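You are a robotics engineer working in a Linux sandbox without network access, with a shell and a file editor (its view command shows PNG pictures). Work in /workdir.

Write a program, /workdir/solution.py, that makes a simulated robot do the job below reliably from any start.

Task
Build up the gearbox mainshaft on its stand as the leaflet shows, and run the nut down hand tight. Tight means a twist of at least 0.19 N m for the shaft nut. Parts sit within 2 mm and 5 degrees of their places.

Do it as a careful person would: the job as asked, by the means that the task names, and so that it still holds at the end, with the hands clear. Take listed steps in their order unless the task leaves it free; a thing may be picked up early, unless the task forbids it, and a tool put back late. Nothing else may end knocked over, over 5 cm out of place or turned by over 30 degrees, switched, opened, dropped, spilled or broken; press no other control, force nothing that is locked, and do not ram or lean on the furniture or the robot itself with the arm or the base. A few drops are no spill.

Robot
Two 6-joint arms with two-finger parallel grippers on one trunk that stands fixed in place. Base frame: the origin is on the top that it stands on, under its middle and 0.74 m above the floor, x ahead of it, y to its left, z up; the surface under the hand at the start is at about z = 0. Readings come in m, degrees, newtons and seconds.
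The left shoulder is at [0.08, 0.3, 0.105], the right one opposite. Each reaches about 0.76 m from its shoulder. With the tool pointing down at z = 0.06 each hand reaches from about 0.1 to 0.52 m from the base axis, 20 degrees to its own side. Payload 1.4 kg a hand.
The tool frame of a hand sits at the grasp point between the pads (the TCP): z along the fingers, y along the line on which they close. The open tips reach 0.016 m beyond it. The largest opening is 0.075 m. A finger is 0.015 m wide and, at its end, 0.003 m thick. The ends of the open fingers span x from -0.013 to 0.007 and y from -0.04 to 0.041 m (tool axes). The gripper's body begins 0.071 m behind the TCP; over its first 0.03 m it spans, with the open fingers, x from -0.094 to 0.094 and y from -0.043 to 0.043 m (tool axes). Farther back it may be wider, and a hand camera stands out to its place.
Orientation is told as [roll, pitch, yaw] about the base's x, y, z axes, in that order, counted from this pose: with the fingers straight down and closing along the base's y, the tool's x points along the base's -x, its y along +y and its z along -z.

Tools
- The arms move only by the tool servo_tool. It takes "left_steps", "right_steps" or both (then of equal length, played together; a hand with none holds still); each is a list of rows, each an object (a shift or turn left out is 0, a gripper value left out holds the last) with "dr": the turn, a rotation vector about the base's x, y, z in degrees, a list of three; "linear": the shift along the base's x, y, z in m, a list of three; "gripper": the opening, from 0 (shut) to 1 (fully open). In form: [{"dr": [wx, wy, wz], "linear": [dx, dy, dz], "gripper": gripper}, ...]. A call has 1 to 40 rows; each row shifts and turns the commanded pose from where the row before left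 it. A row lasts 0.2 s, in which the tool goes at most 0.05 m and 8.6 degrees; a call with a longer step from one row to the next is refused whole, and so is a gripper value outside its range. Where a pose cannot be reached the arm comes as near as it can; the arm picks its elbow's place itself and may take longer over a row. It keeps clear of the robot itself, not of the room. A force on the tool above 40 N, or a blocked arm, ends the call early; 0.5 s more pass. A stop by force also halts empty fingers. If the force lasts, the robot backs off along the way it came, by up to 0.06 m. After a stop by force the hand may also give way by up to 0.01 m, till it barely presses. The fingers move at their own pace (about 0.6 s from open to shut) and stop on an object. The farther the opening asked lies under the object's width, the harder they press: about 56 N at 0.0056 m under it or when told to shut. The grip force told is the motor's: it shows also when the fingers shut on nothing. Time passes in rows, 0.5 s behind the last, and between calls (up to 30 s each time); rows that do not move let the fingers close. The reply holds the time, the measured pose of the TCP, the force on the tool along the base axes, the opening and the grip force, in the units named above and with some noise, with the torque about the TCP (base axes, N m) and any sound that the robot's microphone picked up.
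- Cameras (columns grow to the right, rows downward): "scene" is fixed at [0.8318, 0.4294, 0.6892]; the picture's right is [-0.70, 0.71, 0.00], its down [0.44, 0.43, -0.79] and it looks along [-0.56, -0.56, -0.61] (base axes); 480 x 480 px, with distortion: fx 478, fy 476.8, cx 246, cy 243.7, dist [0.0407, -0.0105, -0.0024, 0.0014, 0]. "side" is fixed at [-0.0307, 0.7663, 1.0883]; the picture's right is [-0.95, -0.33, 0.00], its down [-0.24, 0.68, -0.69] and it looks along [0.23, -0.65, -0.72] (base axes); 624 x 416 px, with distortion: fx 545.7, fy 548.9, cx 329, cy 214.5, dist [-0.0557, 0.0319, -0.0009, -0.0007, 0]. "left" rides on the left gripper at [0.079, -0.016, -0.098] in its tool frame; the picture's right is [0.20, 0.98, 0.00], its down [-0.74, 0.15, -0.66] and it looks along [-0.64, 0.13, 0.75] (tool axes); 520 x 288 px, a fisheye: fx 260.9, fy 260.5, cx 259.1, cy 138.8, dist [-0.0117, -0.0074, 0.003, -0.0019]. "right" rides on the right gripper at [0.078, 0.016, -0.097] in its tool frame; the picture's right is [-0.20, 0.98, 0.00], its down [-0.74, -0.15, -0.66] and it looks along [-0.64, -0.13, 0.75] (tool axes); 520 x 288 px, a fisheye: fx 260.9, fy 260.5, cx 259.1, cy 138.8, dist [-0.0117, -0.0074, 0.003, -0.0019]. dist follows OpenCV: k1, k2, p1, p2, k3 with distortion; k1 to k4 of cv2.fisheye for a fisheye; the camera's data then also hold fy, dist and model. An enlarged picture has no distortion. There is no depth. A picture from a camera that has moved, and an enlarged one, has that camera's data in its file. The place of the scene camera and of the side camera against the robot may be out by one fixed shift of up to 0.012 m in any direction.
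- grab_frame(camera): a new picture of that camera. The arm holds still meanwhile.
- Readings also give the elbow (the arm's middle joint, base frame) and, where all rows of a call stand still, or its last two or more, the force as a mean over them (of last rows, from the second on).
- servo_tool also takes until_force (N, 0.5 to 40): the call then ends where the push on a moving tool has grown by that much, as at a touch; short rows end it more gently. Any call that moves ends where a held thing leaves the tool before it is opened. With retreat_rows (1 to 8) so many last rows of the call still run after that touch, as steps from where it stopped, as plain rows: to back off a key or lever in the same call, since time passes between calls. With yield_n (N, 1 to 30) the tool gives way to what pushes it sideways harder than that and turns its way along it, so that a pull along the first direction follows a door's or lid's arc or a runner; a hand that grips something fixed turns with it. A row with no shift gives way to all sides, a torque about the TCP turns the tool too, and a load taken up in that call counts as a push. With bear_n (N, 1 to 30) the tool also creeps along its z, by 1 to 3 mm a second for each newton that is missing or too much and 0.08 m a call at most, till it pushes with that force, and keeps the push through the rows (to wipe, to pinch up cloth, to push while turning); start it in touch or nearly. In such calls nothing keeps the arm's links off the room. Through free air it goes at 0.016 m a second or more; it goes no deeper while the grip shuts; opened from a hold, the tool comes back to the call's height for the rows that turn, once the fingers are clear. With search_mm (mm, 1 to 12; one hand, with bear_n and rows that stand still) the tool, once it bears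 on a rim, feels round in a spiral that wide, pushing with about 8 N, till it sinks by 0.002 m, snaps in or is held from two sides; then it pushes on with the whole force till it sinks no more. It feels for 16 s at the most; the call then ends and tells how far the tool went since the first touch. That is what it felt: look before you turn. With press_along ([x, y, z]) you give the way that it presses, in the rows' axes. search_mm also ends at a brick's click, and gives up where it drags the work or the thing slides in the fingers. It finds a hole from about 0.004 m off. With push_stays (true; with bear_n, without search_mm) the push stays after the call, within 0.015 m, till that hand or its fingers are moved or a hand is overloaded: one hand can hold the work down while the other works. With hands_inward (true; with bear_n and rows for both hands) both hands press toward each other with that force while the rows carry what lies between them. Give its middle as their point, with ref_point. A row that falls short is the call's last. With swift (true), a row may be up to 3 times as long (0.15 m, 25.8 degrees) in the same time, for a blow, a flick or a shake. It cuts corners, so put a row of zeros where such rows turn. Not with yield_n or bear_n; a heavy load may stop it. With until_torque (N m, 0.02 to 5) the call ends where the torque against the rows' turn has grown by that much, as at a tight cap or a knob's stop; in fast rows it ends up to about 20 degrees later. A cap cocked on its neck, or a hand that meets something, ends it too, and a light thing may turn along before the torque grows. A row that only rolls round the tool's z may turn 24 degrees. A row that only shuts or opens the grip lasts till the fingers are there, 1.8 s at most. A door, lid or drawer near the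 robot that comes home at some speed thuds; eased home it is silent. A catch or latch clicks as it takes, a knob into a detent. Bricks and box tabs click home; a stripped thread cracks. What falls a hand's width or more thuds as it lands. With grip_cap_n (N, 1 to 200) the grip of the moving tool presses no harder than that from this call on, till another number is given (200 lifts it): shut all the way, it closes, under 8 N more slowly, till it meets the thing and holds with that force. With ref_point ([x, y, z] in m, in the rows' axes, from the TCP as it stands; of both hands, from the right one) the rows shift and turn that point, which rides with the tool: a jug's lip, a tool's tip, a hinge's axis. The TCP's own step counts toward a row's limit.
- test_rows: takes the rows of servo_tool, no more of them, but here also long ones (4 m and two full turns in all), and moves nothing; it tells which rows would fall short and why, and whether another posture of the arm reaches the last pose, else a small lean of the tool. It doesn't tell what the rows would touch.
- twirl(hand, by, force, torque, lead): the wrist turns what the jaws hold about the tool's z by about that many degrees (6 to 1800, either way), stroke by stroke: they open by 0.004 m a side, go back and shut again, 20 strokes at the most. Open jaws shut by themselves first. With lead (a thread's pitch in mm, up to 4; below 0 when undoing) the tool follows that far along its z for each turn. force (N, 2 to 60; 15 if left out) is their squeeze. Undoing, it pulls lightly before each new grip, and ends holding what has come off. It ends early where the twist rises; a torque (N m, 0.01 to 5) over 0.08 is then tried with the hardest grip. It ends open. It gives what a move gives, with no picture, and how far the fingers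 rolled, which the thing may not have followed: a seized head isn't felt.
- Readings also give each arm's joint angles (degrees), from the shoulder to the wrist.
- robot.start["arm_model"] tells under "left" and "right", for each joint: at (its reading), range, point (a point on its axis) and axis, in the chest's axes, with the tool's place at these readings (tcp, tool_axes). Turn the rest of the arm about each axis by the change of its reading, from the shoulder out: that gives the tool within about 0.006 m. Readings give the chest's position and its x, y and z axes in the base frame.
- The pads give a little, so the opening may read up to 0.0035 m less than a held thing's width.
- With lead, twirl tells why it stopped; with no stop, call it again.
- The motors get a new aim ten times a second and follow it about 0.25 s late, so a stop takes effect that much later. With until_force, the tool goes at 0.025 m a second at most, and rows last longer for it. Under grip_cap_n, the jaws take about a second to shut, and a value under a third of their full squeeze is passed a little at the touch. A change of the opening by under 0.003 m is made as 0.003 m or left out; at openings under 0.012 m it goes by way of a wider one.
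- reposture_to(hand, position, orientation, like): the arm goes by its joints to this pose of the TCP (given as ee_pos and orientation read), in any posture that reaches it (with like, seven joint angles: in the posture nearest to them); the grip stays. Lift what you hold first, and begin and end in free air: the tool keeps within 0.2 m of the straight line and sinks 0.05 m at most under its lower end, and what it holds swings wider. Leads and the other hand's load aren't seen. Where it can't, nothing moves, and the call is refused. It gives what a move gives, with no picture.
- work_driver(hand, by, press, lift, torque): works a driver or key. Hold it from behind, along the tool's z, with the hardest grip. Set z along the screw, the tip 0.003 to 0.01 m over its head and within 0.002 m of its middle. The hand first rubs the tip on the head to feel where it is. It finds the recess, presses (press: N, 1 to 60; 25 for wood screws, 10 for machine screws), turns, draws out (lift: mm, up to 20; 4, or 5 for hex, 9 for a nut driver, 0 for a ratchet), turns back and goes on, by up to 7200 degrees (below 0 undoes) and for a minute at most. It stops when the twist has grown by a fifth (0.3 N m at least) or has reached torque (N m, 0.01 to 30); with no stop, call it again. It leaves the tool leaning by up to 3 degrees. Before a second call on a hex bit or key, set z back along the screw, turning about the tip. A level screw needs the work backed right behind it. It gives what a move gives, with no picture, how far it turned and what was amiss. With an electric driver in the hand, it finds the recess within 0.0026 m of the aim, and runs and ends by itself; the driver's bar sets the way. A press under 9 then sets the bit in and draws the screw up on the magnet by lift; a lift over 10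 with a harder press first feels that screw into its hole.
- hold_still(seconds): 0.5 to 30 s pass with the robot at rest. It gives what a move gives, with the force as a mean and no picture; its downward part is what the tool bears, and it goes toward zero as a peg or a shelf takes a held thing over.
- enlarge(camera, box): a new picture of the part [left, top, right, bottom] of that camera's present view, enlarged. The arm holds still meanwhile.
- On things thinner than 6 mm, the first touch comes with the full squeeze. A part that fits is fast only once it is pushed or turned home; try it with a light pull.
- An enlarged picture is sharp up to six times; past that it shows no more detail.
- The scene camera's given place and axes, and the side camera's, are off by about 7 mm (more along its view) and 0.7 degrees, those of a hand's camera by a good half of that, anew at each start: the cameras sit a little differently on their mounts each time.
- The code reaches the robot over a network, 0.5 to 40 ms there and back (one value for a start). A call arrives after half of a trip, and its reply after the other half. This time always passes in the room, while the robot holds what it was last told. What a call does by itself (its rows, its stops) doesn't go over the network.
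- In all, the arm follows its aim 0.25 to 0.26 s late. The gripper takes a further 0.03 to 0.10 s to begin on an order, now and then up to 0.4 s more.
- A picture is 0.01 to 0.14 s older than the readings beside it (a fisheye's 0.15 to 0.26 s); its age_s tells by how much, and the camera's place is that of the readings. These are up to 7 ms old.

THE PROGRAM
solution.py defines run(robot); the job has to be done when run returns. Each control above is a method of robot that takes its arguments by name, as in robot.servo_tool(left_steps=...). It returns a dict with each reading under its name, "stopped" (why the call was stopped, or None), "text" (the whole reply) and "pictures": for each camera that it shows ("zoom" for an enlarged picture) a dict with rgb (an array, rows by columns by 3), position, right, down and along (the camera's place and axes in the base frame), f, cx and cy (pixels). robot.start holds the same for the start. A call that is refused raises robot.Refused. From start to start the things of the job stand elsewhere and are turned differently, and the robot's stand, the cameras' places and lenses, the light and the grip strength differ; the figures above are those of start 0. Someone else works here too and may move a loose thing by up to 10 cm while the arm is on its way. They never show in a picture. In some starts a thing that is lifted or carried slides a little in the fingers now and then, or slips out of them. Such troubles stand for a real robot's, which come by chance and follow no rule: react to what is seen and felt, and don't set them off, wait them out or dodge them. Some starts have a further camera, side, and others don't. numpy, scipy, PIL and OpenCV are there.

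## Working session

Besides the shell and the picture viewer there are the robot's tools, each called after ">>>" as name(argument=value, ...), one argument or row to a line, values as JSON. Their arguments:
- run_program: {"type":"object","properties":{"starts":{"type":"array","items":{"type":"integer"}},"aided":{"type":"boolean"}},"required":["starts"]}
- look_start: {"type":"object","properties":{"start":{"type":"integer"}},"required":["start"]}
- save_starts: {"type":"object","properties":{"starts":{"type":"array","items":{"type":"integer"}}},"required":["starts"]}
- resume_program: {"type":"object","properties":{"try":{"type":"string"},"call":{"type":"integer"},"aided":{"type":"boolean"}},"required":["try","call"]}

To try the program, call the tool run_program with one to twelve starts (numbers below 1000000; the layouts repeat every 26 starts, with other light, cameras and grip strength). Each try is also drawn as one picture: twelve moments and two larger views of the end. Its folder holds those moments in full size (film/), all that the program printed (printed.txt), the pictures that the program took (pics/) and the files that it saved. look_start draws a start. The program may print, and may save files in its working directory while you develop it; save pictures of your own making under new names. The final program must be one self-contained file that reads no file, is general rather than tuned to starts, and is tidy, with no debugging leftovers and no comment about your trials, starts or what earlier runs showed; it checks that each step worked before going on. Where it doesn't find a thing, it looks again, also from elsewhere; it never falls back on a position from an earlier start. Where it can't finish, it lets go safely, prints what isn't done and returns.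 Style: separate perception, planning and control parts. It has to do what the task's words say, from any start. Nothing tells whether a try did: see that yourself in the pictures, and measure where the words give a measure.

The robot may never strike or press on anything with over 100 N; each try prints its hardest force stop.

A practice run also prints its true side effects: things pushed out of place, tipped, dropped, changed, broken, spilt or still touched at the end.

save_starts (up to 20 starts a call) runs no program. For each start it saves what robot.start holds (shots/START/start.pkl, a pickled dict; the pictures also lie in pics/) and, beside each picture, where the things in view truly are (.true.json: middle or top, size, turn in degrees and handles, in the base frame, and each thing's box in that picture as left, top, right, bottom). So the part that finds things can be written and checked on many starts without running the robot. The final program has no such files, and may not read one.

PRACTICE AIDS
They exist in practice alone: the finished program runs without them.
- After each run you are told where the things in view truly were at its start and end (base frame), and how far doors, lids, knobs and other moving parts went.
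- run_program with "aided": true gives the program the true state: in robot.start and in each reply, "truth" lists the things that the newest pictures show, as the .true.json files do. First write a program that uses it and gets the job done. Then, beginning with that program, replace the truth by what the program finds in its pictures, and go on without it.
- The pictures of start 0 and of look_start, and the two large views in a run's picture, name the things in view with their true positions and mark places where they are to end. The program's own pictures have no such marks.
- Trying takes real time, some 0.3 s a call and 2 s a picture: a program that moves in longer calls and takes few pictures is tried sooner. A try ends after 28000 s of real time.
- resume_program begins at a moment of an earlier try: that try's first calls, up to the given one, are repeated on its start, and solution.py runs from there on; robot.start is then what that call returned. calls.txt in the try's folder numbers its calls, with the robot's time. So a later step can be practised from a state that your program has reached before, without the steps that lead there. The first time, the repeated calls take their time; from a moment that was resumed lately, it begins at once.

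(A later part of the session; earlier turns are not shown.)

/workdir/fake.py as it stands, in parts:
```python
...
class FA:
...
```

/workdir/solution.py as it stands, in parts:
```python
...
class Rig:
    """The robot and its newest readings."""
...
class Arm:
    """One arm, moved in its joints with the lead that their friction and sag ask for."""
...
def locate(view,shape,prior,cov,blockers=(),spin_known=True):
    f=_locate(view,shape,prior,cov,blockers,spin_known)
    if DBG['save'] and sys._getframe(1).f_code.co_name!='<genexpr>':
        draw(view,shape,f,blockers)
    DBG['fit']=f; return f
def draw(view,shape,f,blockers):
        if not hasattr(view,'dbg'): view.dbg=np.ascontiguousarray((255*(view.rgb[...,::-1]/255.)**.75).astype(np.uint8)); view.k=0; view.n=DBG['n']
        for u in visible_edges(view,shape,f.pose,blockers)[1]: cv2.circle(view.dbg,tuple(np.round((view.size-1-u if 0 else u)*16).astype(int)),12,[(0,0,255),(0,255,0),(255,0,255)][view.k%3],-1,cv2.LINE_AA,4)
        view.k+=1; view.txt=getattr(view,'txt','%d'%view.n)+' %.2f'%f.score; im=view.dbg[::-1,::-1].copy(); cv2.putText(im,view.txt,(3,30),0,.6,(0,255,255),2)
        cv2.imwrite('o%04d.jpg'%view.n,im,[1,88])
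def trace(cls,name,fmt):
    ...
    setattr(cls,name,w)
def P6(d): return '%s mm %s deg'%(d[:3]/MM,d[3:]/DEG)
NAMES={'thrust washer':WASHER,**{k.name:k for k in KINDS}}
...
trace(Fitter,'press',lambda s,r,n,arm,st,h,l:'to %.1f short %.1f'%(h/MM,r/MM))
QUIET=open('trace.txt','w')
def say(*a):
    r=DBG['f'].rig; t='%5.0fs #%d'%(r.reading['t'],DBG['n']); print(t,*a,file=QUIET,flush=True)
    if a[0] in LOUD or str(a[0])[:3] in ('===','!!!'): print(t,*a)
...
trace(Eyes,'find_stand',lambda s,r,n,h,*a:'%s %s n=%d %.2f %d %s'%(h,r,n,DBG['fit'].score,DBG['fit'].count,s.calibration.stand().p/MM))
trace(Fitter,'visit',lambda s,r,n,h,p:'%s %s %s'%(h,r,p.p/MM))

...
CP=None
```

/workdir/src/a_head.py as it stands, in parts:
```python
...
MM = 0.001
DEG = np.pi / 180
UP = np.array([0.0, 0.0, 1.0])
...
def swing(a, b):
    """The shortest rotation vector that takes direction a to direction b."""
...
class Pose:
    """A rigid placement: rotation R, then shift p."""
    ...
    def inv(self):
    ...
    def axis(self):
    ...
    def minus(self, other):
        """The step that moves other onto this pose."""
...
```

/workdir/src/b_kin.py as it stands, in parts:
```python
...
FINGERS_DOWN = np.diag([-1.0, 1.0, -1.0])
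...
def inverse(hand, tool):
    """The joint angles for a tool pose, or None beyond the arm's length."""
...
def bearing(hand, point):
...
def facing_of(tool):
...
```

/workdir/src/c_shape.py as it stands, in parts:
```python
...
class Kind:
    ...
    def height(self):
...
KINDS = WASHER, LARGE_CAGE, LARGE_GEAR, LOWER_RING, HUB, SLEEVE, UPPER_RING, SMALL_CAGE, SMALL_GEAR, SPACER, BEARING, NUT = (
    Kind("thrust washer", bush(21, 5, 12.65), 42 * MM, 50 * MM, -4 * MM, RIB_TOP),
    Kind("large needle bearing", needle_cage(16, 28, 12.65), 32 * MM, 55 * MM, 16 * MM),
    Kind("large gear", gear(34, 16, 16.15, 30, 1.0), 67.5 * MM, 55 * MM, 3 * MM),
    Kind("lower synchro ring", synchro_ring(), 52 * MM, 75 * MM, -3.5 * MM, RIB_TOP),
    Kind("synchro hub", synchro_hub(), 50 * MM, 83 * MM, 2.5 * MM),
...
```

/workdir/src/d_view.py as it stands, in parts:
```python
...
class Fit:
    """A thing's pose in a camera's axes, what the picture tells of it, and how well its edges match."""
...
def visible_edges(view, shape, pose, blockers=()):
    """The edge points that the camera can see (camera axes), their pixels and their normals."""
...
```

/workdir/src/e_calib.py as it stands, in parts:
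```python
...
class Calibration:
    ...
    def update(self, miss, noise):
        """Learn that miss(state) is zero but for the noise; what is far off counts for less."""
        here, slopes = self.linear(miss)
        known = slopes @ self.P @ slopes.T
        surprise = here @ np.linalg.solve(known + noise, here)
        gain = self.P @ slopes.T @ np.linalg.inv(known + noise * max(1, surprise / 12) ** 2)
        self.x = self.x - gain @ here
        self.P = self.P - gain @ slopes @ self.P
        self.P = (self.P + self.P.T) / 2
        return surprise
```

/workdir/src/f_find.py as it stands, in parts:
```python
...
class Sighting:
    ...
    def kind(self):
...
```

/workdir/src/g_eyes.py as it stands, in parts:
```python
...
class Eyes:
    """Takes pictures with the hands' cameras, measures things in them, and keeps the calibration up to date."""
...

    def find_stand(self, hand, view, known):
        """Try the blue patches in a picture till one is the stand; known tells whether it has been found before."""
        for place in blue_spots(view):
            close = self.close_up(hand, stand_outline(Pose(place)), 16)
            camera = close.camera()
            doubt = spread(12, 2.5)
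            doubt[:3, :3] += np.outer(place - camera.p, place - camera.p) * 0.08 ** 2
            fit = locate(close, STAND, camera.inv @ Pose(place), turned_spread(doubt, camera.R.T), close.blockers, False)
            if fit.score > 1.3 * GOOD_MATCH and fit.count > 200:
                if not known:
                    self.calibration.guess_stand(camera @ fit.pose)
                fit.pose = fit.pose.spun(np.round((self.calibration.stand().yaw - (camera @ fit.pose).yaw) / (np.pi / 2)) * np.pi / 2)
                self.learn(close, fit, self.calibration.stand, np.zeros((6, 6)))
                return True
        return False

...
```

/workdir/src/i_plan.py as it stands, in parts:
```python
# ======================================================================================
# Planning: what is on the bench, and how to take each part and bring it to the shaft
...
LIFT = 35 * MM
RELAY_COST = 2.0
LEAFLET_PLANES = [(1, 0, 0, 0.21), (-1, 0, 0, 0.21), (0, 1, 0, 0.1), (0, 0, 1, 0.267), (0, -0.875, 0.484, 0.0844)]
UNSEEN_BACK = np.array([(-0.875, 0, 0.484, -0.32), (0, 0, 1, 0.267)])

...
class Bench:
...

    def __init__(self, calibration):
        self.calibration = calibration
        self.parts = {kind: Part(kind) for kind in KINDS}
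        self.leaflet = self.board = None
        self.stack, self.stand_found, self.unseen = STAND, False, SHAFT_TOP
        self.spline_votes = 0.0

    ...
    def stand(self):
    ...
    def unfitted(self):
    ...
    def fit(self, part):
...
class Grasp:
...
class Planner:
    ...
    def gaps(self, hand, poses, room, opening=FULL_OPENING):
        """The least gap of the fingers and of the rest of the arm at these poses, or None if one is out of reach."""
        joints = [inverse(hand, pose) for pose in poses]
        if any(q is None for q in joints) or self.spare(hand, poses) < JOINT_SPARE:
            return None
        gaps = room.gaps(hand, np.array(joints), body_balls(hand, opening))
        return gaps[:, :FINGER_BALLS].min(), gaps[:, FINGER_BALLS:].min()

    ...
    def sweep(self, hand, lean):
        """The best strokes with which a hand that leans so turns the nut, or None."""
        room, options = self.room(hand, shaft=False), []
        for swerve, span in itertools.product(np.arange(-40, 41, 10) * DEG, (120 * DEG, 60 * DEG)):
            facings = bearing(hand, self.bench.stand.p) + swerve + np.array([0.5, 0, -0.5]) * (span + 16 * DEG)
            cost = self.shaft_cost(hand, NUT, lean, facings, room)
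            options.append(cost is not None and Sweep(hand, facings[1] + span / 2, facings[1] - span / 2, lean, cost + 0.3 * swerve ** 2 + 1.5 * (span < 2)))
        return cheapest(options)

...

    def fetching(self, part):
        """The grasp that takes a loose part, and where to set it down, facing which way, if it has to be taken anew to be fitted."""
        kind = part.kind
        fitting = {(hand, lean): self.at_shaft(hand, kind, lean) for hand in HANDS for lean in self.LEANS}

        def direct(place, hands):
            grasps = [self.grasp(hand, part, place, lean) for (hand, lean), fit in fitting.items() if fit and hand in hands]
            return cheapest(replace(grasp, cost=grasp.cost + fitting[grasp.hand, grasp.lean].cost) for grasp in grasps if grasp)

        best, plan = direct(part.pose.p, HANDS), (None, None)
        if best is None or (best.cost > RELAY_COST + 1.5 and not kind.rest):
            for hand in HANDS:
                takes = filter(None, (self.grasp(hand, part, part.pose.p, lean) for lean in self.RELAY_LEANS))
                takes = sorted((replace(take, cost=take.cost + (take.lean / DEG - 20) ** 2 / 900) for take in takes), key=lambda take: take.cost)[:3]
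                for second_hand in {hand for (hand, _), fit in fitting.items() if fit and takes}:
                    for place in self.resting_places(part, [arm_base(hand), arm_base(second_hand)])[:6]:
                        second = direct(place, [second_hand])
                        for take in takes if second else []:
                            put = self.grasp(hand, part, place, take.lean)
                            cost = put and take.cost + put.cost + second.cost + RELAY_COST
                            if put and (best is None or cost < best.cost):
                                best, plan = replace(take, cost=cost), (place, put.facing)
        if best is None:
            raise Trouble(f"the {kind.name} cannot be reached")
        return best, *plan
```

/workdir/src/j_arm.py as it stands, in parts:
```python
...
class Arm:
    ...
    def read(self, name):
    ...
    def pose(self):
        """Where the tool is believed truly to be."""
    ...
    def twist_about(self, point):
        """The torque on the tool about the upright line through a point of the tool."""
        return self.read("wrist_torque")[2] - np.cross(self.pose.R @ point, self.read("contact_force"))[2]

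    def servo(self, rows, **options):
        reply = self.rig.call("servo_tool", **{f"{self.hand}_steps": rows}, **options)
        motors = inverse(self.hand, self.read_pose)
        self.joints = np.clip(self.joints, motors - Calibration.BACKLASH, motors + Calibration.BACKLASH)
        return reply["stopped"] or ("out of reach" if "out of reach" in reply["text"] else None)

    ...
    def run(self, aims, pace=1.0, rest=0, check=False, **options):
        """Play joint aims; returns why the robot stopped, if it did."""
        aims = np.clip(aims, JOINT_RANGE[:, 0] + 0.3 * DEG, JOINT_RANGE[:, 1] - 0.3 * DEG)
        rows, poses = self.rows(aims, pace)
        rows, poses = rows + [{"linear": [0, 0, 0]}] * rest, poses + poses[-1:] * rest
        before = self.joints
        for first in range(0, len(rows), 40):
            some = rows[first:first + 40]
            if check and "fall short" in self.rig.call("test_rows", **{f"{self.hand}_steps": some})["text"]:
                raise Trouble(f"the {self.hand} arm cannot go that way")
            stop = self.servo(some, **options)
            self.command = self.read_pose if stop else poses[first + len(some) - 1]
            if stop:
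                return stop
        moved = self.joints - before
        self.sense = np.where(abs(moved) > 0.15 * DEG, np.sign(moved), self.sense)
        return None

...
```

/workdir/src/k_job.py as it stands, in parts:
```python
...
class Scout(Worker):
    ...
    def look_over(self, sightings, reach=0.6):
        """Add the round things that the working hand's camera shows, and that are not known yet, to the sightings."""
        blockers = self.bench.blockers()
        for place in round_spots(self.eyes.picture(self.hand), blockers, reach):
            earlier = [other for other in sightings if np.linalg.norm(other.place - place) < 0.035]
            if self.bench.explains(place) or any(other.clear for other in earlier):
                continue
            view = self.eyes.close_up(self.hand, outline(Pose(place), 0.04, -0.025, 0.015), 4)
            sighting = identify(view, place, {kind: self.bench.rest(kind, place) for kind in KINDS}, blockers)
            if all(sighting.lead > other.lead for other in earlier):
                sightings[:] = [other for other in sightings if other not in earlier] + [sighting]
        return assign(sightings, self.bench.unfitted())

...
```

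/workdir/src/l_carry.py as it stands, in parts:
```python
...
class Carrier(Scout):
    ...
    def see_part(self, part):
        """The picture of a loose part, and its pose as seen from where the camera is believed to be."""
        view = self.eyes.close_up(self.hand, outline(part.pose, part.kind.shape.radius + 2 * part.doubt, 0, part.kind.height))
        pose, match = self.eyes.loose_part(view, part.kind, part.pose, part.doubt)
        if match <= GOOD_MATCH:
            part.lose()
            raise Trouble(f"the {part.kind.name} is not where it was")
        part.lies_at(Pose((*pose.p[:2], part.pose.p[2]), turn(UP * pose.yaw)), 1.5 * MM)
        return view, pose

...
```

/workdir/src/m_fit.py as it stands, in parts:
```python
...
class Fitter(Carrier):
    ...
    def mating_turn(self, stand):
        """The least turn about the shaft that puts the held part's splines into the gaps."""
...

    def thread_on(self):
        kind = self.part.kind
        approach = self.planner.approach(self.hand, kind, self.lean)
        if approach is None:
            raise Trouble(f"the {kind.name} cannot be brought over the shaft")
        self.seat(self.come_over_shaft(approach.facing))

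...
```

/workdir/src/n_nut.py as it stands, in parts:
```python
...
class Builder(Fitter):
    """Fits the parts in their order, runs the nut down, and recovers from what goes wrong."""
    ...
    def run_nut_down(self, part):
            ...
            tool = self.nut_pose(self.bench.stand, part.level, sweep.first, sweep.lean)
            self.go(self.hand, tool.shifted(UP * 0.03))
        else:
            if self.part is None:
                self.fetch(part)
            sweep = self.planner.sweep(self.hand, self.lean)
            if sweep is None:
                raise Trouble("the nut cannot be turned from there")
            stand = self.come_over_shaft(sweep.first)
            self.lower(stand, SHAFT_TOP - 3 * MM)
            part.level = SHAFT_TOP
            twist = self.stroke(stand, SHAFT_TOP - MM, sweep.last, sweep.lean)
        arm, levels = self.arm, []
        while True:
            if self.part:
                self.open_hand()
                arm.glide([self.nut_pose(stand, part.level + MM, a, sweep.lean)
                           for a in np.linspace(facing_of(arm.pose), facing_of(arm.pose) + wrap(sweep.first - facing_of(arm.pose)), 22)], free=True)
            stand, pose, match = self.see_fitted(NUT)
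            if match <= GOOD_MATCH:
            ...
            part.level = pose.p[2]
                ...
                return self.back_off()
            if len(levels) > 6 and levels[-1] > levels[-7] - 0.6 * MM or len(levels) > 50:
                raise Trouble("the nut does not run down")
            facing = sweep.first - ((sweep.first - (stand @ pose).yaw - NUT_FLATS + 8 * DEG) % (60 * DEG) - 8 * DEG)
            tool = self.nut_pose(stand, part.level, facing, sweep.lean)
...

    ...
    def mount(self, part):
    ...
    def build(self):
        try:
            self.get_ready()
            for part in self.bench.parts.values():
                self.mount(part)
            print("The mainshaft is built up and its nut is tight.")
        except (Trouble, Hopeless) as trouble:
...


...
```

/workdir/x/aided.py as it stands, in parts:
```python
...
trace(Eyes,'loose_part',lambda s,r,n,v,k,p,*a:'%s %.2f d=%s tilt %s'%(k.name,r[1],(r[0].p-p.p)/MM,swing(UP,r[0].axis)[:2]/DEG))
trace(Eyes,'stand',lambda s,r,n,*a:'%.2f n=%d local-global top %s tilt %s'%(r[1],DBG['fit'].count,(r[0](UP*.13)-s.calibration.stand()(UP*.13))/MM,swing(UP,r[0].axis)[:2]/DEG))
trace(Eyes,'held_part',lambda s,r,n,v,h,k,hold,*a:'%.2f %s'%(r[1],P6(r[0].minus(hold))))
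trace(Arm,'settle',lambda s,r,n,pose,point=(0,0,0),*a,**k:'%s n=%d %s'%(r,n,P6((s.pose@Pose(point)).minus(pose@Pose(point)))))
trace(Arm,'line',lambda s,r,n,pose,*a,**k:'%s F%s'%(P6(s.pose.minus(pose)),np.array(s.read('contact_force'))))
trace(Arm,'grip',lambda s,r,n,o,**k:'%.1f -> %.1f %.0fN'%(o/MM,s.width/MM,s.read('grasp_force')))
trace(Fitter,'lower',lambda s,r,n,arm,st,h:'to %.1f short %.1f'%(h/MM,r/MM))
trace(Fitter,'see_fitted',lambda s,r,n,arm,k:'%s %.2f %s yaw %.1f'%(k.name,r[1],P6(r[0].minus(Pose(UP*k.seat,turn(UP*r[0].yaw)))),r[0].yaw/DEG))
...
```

```bash
cd /workdir && python3 - <<'E'
p='src/i_plan.py'; s=open(p).read()
s=s.replace("""            facings = bearing(hand, self.bench.stand.p) + swerve + np.array([0.5, 0, -0.5]) * (span + 16 * DEG)
""","""            facings = bearing(hand, self.bench.stand.p) + swerve + np.array([span / 2 + SWEEP_SPARE, 0, -span / 2])
""")
s=s.replace("for swerve, span in itertools.product(np.arange(-40, 41, 10) * DEG, (120 * DEG, 60 * DEG)):","for swerve, span in itertools.product(np.arange(-43, 41, 10) * DEG, (120 * DEG, 60 * DEG)):")
s=s.replace("RELAY_COST = 2.0\n","RELAY_COST = 2.0\nSWEEP_SPARE = 6 * DEG\n")
open(p,'w').write(s)
p='src/n_nut.py'; s=open(p).read()
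s=s.replace("NUT_FLATS + 8 * DEG) % (60 * DEG) - 8 * DEG)","NUT_FLATS + SWEEP_SPARE) % (60 * DEG) - SWEEP_SPARE)")
s=s.replace("len(levels) > 50","len(levels) > 70")
open(p,'w').write(s)
E
python3 t39.py | head -21
cat > x/debug.py <<'E'
import pickle,time,sys,builtins
np.set_printoptions(precision=1,suppress=True,linewidth=200)
DBG=dict(n=0,f=None,save=True)
QUIET=open('trace.txt','w')
LOUD={'STOP','SHORT','MSG'}
def say(*a):
    t='%5.0fs #%d'%(DBG['f'].rig.reading['t'] if DBG['f'] else 0,DBG['n']); builtins.print(t,*a,file=QUIET,flush=True)
    if a[0] in LOUD or str(a[0])[:3]=='!!!': builtins.print(t,*a)
def print(*a): say('MSG',*a)
_call=Rig.call
def call(self,control,**kw):
    DBG['n']+=1; r=_call(self,control,**kw)
    if control=='servo_tool' and (r['stopped'] or 'out of reach' in r['text']): say('STOP',r['stopped'],r['text'][:200].split('t:')[0].replace('\n',' '))
    if control=='test_rows' and 'fall short' in r['text']: say('SHORT',r['text'][:200].replace('\n',' '))
    if control=='servo_tool' and ('sound' in r['text'] or 'heard' in r['text']): say('SOUND',[l for l in r['text'].split('\n') if 'sound' in l or 'heard' in l])
    return r
Rig.call=call
_locate=locate
def locate(view,shape,prior,cov,blockers=(),spin_known=True):
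    f=_locate(view,shape,prior,cov,blockers,spin_known)
    if DBG['save'] and sys._getframe(1).f_code.co_name not in ('<genexpr>','near','<dictcomp>','<listcomp>','identify'):
        draw(view,shape,f,blockers)
    DBG['fit']=f; return f
def draw(view,shape,f,blockers):
        if not hasattr(view,'dbg'): view.dbg=np.ascontiguousarray((255*(view.rgb[...,::-1]/255.)**.75).astype(np.uint8)); view.k=0; view.n=DBG['n']
        for u in visible_edges(view,shape,f.pose,blockers)[1]: cv2.circle(view.dbg,tuple(np.round(u*16).astype(int)),12,[(0,0,255),(0,255,0),(255,0,255)][view.k%3],-1,cv2.LINE_AA,4)
        view.k+=1; view.txt=getattr(view,'txt','%d'%view.n)+' %.2f'%f.score; im=view.dbg[::-1,::-1].copy(); cv2.putText(im,view.txt,(3,30),0,.6,(0,255,255),2)
        cv2.imwrite('o%04d.jpg'%view.n,im,[1,88])
def trace(cls,name,fmt,before=None):
    g=getattr(cls,name)
    def w(self,*a,**k):
        if before: say('>'+name,before(self,*a,**k))
        n=DBG['n']; r=g(self,*a,**k); t=fmt and fmt(self,r,DBG['n']-n,*a,**k)
        if t: say(name,t)
        return r
    setattr(cls,name,w)
def P6(d): return '%s mm %s deg'%(d[:3]/MM,d[3:]/DEG)
def PH(h): return '%s lean %.1f roll %.1f yaw %.1f'%(h.p/MM,np.arctan2(-h.axis[0],-h.axis[2])/DEG,np.arcsin(h.axis[1])/DEG,(h@Pose(R=FINGERS_DOWN)).yaw/DEG)
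def PG(g): return g and '%s '%g.hand+' '.join('%s=%.1f'%(k,v/(1 if k=='cost' else DEG)) for k,v in vars(g).items() if k!='hand')
def PF(a): return 'F%s T%s w%.1f'%(np.array(a.read('contact_force')),np.round(a.read('wrist_torque'),2).tolist(),a.width/MM)
LOG=[]; CPS={}
_servo=Arm.servo
def servo(self,rows,**o):
    r=_servo(self,rows,**o)
    LOG.append(dict(n=DBG['n'],hand=self.hand,q=inverse(self.hand,self.read_pose),w=np.r_[self.read('contact_force'),self.read('wrist_torque')],width=self.width,rows=len(rows),stop=r,
      part=DBG['f'].part.kind.name if DBG['f'].part else None,sag=self.sag.copy(),play=self.play.copy(),aim=self.aim,by=sys._getframe(2).f_code.co_name,p=self.pose.p,R=self.pose.R,t=self.rig.reading['t']))
    return r
Arm.servo=servo
_run=Arm.run
def run_(self,*a,**k):
    r=_run(self,*a,**k); LOG[-1]['aim']=self.aim; LOG[-1]['by']=sys._getframe(1).f_code.co_name; return r
Arm.run=run_
def _enc(o):
    if isinstance(o,Pose): return ('Pose',o.p,o.R)
    if isinstance(o,Kind): return ('Kind',KINDS.index(o))
    if isinstance(o,Part): return ('Part',KINDS.index(o.kind))
    if isinstance(o,Grasp): return ('Grasp',vars(o))
    if isinstance(o,dict): return {_enc(k):_enc(v) for k,v in o.items()}
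    if isinstance(o,list): return [_enc(v) for v in o]
    return o
def _dec(o,F):
    if isinstance(o,tuple) and len(o) and isinstance(o[0],str): return Pose(*o[1:]) if o[0]=='Pose' else KINDS[o[1]] if o[0]=='Kind' else Grasp(**o[1]) if o[0]=='Grasp' else F.bench.parts[KINDS[o[1]]]
    if isinstance(o,dict): return {_dec(k,F):_dec(v,F) for k,v in o.items()}
    if isinstance(o,list): return [_dec(v,F) for v in o]
    return o
_SKIP=('rig','calibration','arms','eyes','bench','planner','parts','stack','lenses')
def _objs(F): return [F,F.calibration,F.eyes,F.bench,F.planner,*F.arms.values(),*F.bench.parts.values()]
def checkpoint(tag):
    F=DBG['f']
    CPS[DBG['n']]=pickle.dumps(dict(tag=tag,n=DBG['n'],objs=[_enc({k:v for k,v in vars(o).items() if k not in _SKIP}) for o in _objs(F)]))
def begin(robot):
    F=Builder(robot); DBG['f']=F
    if CP:
        import base64,zlib
        st=pickle.loads(zlib.decompress(base64.b64decode(CP))); DBG['n']=st['n']+2
        for o,d in zip(_objs(F),st['objs']): vars(o).update(_dec(d,F))
        for p in F.bench.parts.values():
            if p.fitted: F.bench.fit(p)
        F.get_ready=lambda:None
    return F
def mark(*names):
    for name in names:
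        def w(self,*a,_g=getattr(Builder,name),_n=name,**k): checkpoint(_n+' '+(a[0].kind.name if a and isinstance(a[0],Part) else '')); return _g(self,*a,**k)
        setattr(Builder,name,w)
def dump(): pickle.dump(LOG,open('log.pkl','wb')); pickle.dump(CPS,open('cp.pkl','wb'))
_pos=Eyes.part_on_shaft
def pos(self,view,kind,stand,stack):
    r=_pos(self,view,kind,stand,stack); st=view.camera().inv@stand; draw(view,kind.shape,Fit(st@r[0],0,r[1],0),view.blockers+[(stack,st)]); return r
Eyes.part_on_shaft=pos
_held=Eyes.held_part
def held(self,view,hand,kind,hold,blockers=()):
    r=_held(self,view,hand,kind,hold,blockers); c=view.camera().inv
    draw(view,kind.shape,Fit(self.mounts[hand].inv@r[0],0,r[1],0),view.blockers+[(o,c@p) for o,p in blockers])
    say('held','%.2f'%r[1],PH(r[0]),'change',(r[0].p-hold.p)/MM,'%.1f deg'%(np.linalg.norm(swing(r[0].axis,hold.axis))/DEG),'w%.1f'%(self.arms[hand].width/MM)); return r
Eyes.held_part=held
_st=Eyes.stand
def st_(self,view,stack,blockers=()):
    b=self.calibration.stand(); c=view.camera(); r=_st(self,view,stack,blockers)
    d=(c@view.camera().inv@r[0]@Pose(UP*.12)).minus(b@Pose(UP*.12))
    say('stand','%.2f n=%d'%(r[1],DBG['fit'].count),'surprise',P6(d)); return r
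Eyes.stand=st_
trace(Arm,'bear',lambda s,r,n,pose,point,force,*a,**k:'%.0fN %s %s'%(np.linalg.norm(force),P6((s.pose@Pose(point)).minus(pose@Pose(point))),PF(s)))
trace(Arm,'settle',lambda s,r,n,pose,point=(0,0,0),*a,**k:'%s n=%d %s'%(r,n,P6((s.pose@Pose(point)).minus(pose@Pose(point)))))
trace(Arm,'grip',lambda s,r,n,o,**k:'%.1f %s'%(o/MM,PF(s)))
trace(Eyes,'find_stand',lambda s,r,n,h,*a:'%s %s n=%d %s'%(h,r,n,s.calibration.stand().p/MM))
trace(Eyes,'loose_part',lambda s,r,n,v,k,p,d,*a:'%s %.2f %s off %s tilt %.1f'%(k.name,r[1],r[0].p/MM,(r[0].p-p.p)/MM,np.arccos(min(1,r[0].axis[2]))/DEG))
trace(Worker,'visit',lambda s,r,n,h,p:'%s %s %s'%(h,r,p.p/MM))
trace(Scout,'note',lambda s,r,n,f:r and ' '.join('%s%s%s'%(k.name,f[k].poses[k].p/MM,'' if f[k].clear else '?') for k in r))
trace(Planner,'fetching',lambda s,r,n,p:'%s %s %s'%(p.pose.p/MM,PG(r[0]),r[1:] if r[1] is not None else ''))
trace(Fitter,'press',lambda s,r,n,st,h,l:'to %.1f short %.1f'%(h/MM,r/MM))
trace(Fitter,'lower',lambda s,r,n,st,h:'to %.1f short %.1f off %s %s'%(h/MM,r/MM,st.inv((s.arm.pose@s.hold).p)[:2]/MM,PF(s.arm)))
trace(Fitter,'sight',lambda s,r,n,l:'%s tilt %s turn %.1f'%(r.inv((s.arm.pose@s.hold).p)/MM,(r.inv@s.arm.pose@s.hold).axis[:2]/DEG,s.mating_turn(r)/DEG))
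trace(Fitter,'wriggle',lambda s,r,n,st:'n=%d h %.1f'%(n,s.height(st)/MM),lambda s,st:'h %.1f'%(s.height(st)/MM))
trace(Fitter,'come_over_shaft',None,lambda s,f:'%s facing %.0f swerve %.0f'%(s.hand,f/DEG,(f-bearing(s.hand,s.bench.stand.p))/DEG))
trace(Fitter,'see_fitted',lambda s,r,n,k:'%s %.2f dz %.1f xy %s tilt %.1f yaw %.1f'%(k.name,r[2],(r[1].p[2]-k.seat)/MM,r[1].p[:2]/MM,np.arccos(min(1,r[1].axis[2]))/DEG,r[1].yaw/DEG))
trace(Builder,'stroke',lambda s,r,n,st,h,last,lean:'h %.1f twist %.2f facing %.0f of %.0f'%(h/MM,r,facing_of(s.arm.pose)/DEG,last/DEG))
trace(Builder,'mount',None,lambda s,p:'=========== '+p.kind.name)
trace(Builder,'recover',None,lambda s,p:p.kind.name)
trace(Scout,'get_ready',lambda s,r,n:'stand %s yaw %.0f votes %.2f leaflet %s'%(s.bench.stand.p/MM,s.bench.stand.yaw/DEG,s.bench.spline_votes,s.bench.leaflet and s.bench.leaflet.p/MM))
mark('mount','thread_on','recover')
def run(robot):
    F=begin(robot)
    try: F.build()
    finally: dump(); builtins.print('cpu %.0f'%time.process_time())
E
python3 - <<'E'
p='/workdir/src/n_nut.py'; s=open(p).read()
s=s.replace("""            for part in self.bench.parts.values():
                self.mount(part)
""","""            for kind in self.bench.unfitted():
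                self.mount(self.bench.parts[kind])
""")
open(p,'w').write(s)
E
python3 build.py x/debug.py
```

```text
== 0 [ 0.296 -0.192]
left 0:- 5:- 10:- 15:- 20:- 25:- 30:- 35:- 40:-
right 0:- 5:- 10:- 15:26..-32/2.8 20:26..-32/2.0 25:26..-32/1.7 30:26..-32/1.9 35:26..-32/2.5 40:57..-63/3.3
== 1 [0.308 0.007]
left 0:- 5:- 10:- 15:- 20:27..-32/2.7 25:27..-32/1.9 30:27..-32/2.1 35:57..-63/2.6 40:57..-63/2.9
right 0:- 5:- 10:- 15:- 20:26..-32/3.0 25:26..-32/2.1 30:26..-32/2.2 35:26..-32/2.8 40:57..-63/3.1
== 5 [ 0.312 -0.204]
left 0:- 5:- 10:- 15:- 20:- 25:- 30:- 35:- 40:-
right 0:- 5:- 10:- 15:27..-32/2.7 20:27..-32/1.9 25:27..-32/1.7 30:27..-32/1.9 35:56..-63/2.4 40:56..-63/3.1
== 8 [ 0.299 -0.105]
left 0:- 5:- 10:- 15:- 20:- 25:- 30:26..-33/3.4 35:26..-33/3.4 40:26..-33/4.2
right 0:- 5:- 10:- 15:27..-32/2.8 20:27..-32/1.9 25:27..-32/1.6 30:56..-63/1.8 35:56..-63/2.1 40:56..-63/2.6
== 15 [0.35  0.131]
left 0:- 5:- 10:- 15:27..-32/3.1 20:27..-32/2.0 25:27..-32/1.6 30:57..-63/1.9 35:57..-63/2.0 40:57..-63/2.5
right 0:- 5:- 10:- 15:- 20:- 25:- 30:- 35:- 40:27..-32/5.3
== 20 [ 0.304 -0.101]
left 0:- 5:- 10:- 15:- 20:- 25:- 30:26..-33/3.4 35:26..-33/3.4 40:26..-33/4.2
right 0:- 5:- 10:- 15:27..-32/2.9 20:27..-32/1.9 25:27..-32/1.6 30:57..-63/1.8 35:57..-63/2.1 40:57..-63/2.6
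== 23 [0.3 0. ]
left 0:- 5:- 10:- 15:- 20:27..-32/2.7 25:27..-32/1.9 30:27..-32/2.1 35:57..-62/2.6 40:57..-62/2.9
right 0:- 5:- 10:- 15:- 20:27..-32/2.7 25:27..-32/1.9 30:27..-32/2.1 35:57..-63/2.6 40:57..-63/2.9
2408 lines
```

>>> run_program(
  starts=[0,1,2,3],
)

```text
start 0: the program ran to its end; ended at 531 s after 510 calls; force stops 0; side effects: none; picture: runs/024_start0/film.png
truly, at the start (base frame, m): thrust washer middle [0.238, 0.092, 0.019], turned -89.0 degrees; large needle bearing middle [0.383, -0.3, 0.014], turned 83.0 degrees; large gear middle [0.467, 0.248, 0.014], turned 52.0 degrees; synchro ring middle [0.24, 0.007, 0.02], turned -89.0 degrees; synchro hub middle [0.148, -0.418, 0.008], turned 106.0 degrees; selector sleeve middle [0.389, 0.028, 0.012], turned 173.0 degrees; synchro ring middle [0.242, -0.078, 0.02], turned -89.0 degrees; small needle bearing middle [0.417, -0.136, 0.013], turned -39.0 degrees; small gear middle [0.402, -0.405, 0.013], turned -116.0 degrees; spacer middle [0.258, -0.319, 0.006], turned -91.0 degrees; ball bearing middle [0.167, -0.312, 0.007], turned 134.0 degrees; shaft nut middle [0.121, 0.077, 0.008], turned -107.0 degrees; leaflet middle [0.61, -0.203, 0.133], turned -100.0 degrees; parts board middle [0.24, 0.007, 0.008], turned -89.0 degrees
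truly, at the end (base frame, m): thrust washer middle [0.3, -0.2, 0.053], turned -147.0 degrees; large needle bearing middle [0.3, -0.2, 0.073], turned 102.0 degrees; large gear middle [0.467, 0.248, 0.014], turned 52.0 degrees; synchro ring middle [0.24, 0.007, 0.02], turned -89.0 degrees; synchro hub middle [0.148, -0.418, 0.008], turned 106.0 degrees; selector sleeve middle [0.389, 0.028, 0.012], turned 173.0 degrees; synchro ring middle [0.242, -0.078, 0.02], turned -89.0 degrees; small needle bearing middle [0.417, -0.136, 0.013], turned -39.0 degrees; small gear middle [0.402, -0.405, 0.013], turned -116.0 degrees; spacer middle [0.258, -0.319, 0.006], turned -91.0 degrees; ball bearing middle [0.167, -0.312, 0.007], turned 134.0 degrees; shaft nut middle [0.121, 0.077, 0.008], turned -107.0 degrees
  257s #244 MSG the large needle bearing is not seen on its seat; trying again
  330s #324 MSG the large needle bearing is not seen on its seat; trying again
  366s #358 MSG the large needle bearing is not seen on its seat; trying again
  405s #396 MSG the large needle bearing is not seen on its seat; trying again
  442s #431 MSG the large needle bearing is not seen on its seat; trying again
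  480s #467 MSG the large needle bearing is not seen on its seat; trying again
  516s #501 MSG the large needle bearing is not seen on its seat; trying again
  526s #508 MSG Stopped: the large needle bearing could not be fitted. Not fitted: large needle bearing, large gear, lower synchro ring, synchro hub, selector sleeve, upper synchro ring, small needle bearing, small gear, spacer, ball bearing, shaft nut.
cpu 60

start 1: the program ran to its end; ended at 473 s after 455 calls; force stops 0; side effects: none; picture: runs/024_start1/film.png
truly, at the start (base frame, m): thrust washer middle [0.244, 0.272, 0.019], turned -114.0 degrees; large needle bearing middle [0.097, -0.115, 0.014], turned -39.0 degrees; large gear middle [0.13, -0.001, 0.014], turned 38.0 degrees; synchro ring middle [0.209, 0.195, 0.02], turned -114.0 degrees; synchro hub middle [0.354, -0.161, 0.008], turned 88.0 degrees; selector sleeve middle [0.382, 0.086, 0.012], turned 53.0 degrees; synchro ring middle [0.174, 0.118, 0.02], turned -114.0 degrees; small needle bearing middle [0.274, -0.137, 0.013], turned -97.0 degrees; small gear middle [0.277, -0.275, 0.013], turned -65.0 degrees; spacer middle [0.466, -0.265, 0.006], turned -123.0 degrees; ball bearing middle [0.164, -0.206, 0.007], turned 2.0 degrees; shaft nut middle [0.34, 0.256, 0.008], turned -38.0 degrees; parts board middle [0.209, 0.195, 0.008], turned -114.0 degrees; leaflet middle [0.552, 0.095, 0.133], turned -88.0 degrees
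truly, at the end (base frame, m): thrust washer middle [0.3, 0.0, 0.053], turned 147.0 degrees; large needle bearing middle [0.3, 0.0, 0.071], turned -37.0 degrees; large gear middle [0.13, -0.001, 0.014], turned 38.0 degrees; synchro ring middle [0.209, 0.195, 0.02], turned -114.0 degrees; synchro hub middle [0.354, -0.161, 0.008], turned 88.0 degrees; selector sleeve middle [0.382, 0.086, 0.012], turned 53.0 degrees; synchro ring middle [0.174, 0.118, 0.02], turned -114.0 degrees; small needle bearing middle [0.274, -0.137, 0.013], turned -97.0 degrees; small gear middle [0.277, -0.275, 0.013], turned -65.0 degrees; spacer middle [0.466, -0.265, 0.006], turned -123.0 degrees; ball bearing middle [0.164, -0.206, 0.007], turned 2.0 degrees; shaft nut middle [0.34, 0.256, 0.008], turned -38.0 degrees; parts board middle [0.209, 0.195, 0.008], turned -114.0 degrees
  260s #237 MSG the large needle bearing is not seen on its seat; trying again
  290s #267 MSG the large needle bearing is not seen on its seat; trying again
  324s #302 MSG the large needle bearing is not seen on its seat; trying again
  358s #338 MSG the large needle bearing is not seen on its seat; trying again
  394s #377 MSG the large needle bearing is not seen on its seat; trying again
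  429s #414 MSG the large needle bearing is not seen on its seat; trying again
  461s #446 MSG the large needle bearing is not seen on its seat; trying again
  468s #453 MSG Stopped: the large needle bearing could not be fitted. Not fitted: large needle bearing, large gear, lower synchro ring, synchro hub, selector sleeve, upper synchro ring, small needle bearing, small gear, spacer, ball bearing, shaft nut.
cpu 64

start 2: the program ran to its end; ended at 468 s after 428 calls; force stops 0; side effects: none; picture: runs/024_start2/film.png
truly, at the start (base frame, m): thrust washer middle [0.122, 0.068, 0.019], turned -97.0 degrees; large needle bearing middle [0.348, -0.47, 0.014], turned -156.0 degrees; large gear middle [0.375, -0.033, 0.014], turned 146.0 degrees; synchro ring middle [0.112, -0.016, 0.02], turned -97.0 degrees; synchro hub middle [0.259, -0.316, 0.008], turned -33.0 degrees; selector sleeve middle [0.437, 0.174, 0.012], turned 149.0 degrees; synchro ring middle [0.101, -0.101, 0.02], turned -97.0 degrees; small needle bearing middle [0.33, -0.333, 0.013], turned -64.0 degrees; small gear middle [0.409, -0.379, 0.013], turned -57.0 degrees; spacer middle [0.129, -0.231, 0.006], turned 8.0 degrees; ball bearing middle [0.171, -0.553, 0.007], turned -146.0 degrees; shaft nut middle [0.221, 0.158, 0.008], turned -30.0 degrees; leaflet middle [0.608, -0.147, 0.133], turned -81.0 degrees; parts board middle [0.112, -0.016, 0.008], turned -97.0 degrees
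truly, at the end (base frame, m): thrust washer middle [0.3, -0.2, 0.053], turned -163.0 degrees; large needle bearing middle [0.3, -0.2, 0.071], turned -103.0 degrees; large gear middle [0.375, -0.033, 0.014], turned 146.0 degrees; synchro ring middle [0.112, -0.016, 0.02], turned -97.0 degrees; synchro hub middle [0.259, -0.316, 0.008], turned -33.0 degrees; synchro ring middle [0.101, -0.101, 0.02], turned -97.0 degrees; small needle bearing middle [0.33, -0.333, 0.013], turned -64.0 degrees; small gear middle [0.409, -0.379, 0.013], turned -57.0 degrees; spacer middle [0.129, -0.231, 0.006], turned 8.0 degrees; ball bearing middle [0.171, -0.553, 0.007], turned -146.0 degrees; shaft nut middle [0.221, 0.158, 0.008], turned -30.0 degrees
  246s #227 MSG the large needle bearing is not seen on its seat; trying again
  282s #261 MSG the large needle bearing is not seen on its seat; trying again
  318s #294 MSG the large needle bearing is not seen on its seat; trying again
  355s #330 MSG the large needle bearing is not seen on its seat; trying again
  388s #359 MSG the large needle bearing is not seen on its seat; trying again
  421s #389 MSG the large needle bearing is not seen on its seat; trying again
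  454s #419 MSG the large needle bearing is not seen on its seat; trying again
  463s #426 MSG Stopped: the large needle bearing could not be fitted. Not fitted: large needle bearing, large gear, lower synchro ring, synchro hub, selector sleeve, upper synchro ring, small needle bearing, small gear, spacer, ball bearing, shaft nut.
cpu 60

start 3: the program ran to its end; ended at 1417 s after 1409 calls; force stops 0; side effects: none; picture: runs/024_start3/film.png
truly, at the start (base frame, m): thrust washer middle [0.143, 0.182, 0.019], turned -58.0 degrees; large needle bearing middle [0.44, -0.184, 0.014], turned 103.0 degrees; large gear middle [0.436, 0.337, 0.014], turned 103.0 degrees; synchro ring middle [0.188, 0.11, 0.02], turned -58.0 degrees; synchro hub middle [0.338, 0.095, 0.008], turned -54.0 degrees; selector sleeve middle [0.483, 0.21, 0.012], turned -93.0 degrees; synchro ring middle [0.233, 0.037, 0.02], turned -58.0 degrees; small needle bearing middle [0.168, -0.207, 0.013], turned -87.0 degrees; small gear middle [0.225, -0.351, 0.013], turned -59.0 degrees; spacer middle [0.324, -0.287, 0.006], turned -122.0 degrees; ball bearing middle [0.175, -0.104, 0.007], turned 159.0 degrees; shaft nut middle [0.364, 0.216, 0.008], turned -150.0 degrees; leaflet middle [0.594, -0.071, 0.133], turned -93.0 degrees; parts board middle [0.188, 0.11, 0.008], turned -58.0 degrees
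truly, at the end (base frame, m): thrust washer middle [0.3, -0.1, 0.053], turned -138.0 degrees; large needle bearing middle [0.3, -0.1, 0.069], turned 124.0 degrees; large gear middle [0.3, -0.1, 0.069], turned 38.0 degrees; synchro ring middle [0.3, -0.1, 0.079], turned -131.0 degrees; synchro hub middle [0.3, -0.1, 0.091], turned -90.0 degrees; selector sleeve middle [0.3, -0.1, 0.09], turned -130.0 degrees; synchro ring middle [0.3, -0.1, 0.103], turned -110.0 degrees; small needle bearing middle [0.3, -0.1, 0.112], turned -46.0 degrees; small gear middle [0.3, -0.1, 0.112], turned 38.0 degrees; spacer middle [0.3, -0.1, 0.131], turned -86.0 degrees; ball bearing middle [0.3, -0.1, 0.144], turned 160.0 degrees; shaft nut middle [0.3, -0.1, 0.16], turned 79.0 degrees; parts board middle [0.188, 0.11, 0.008], turned -58.0 degrees
  434s #432 MSG the shaft is not seen from the hand; trying again
  494s #499 MSG the shaft is not seen from the hand; trying again
  904s #926 MSG the nut does not run down; trying again
 1412s #1407 MSG The mainshaft is built up and its nut is tight.
cpu 88
```

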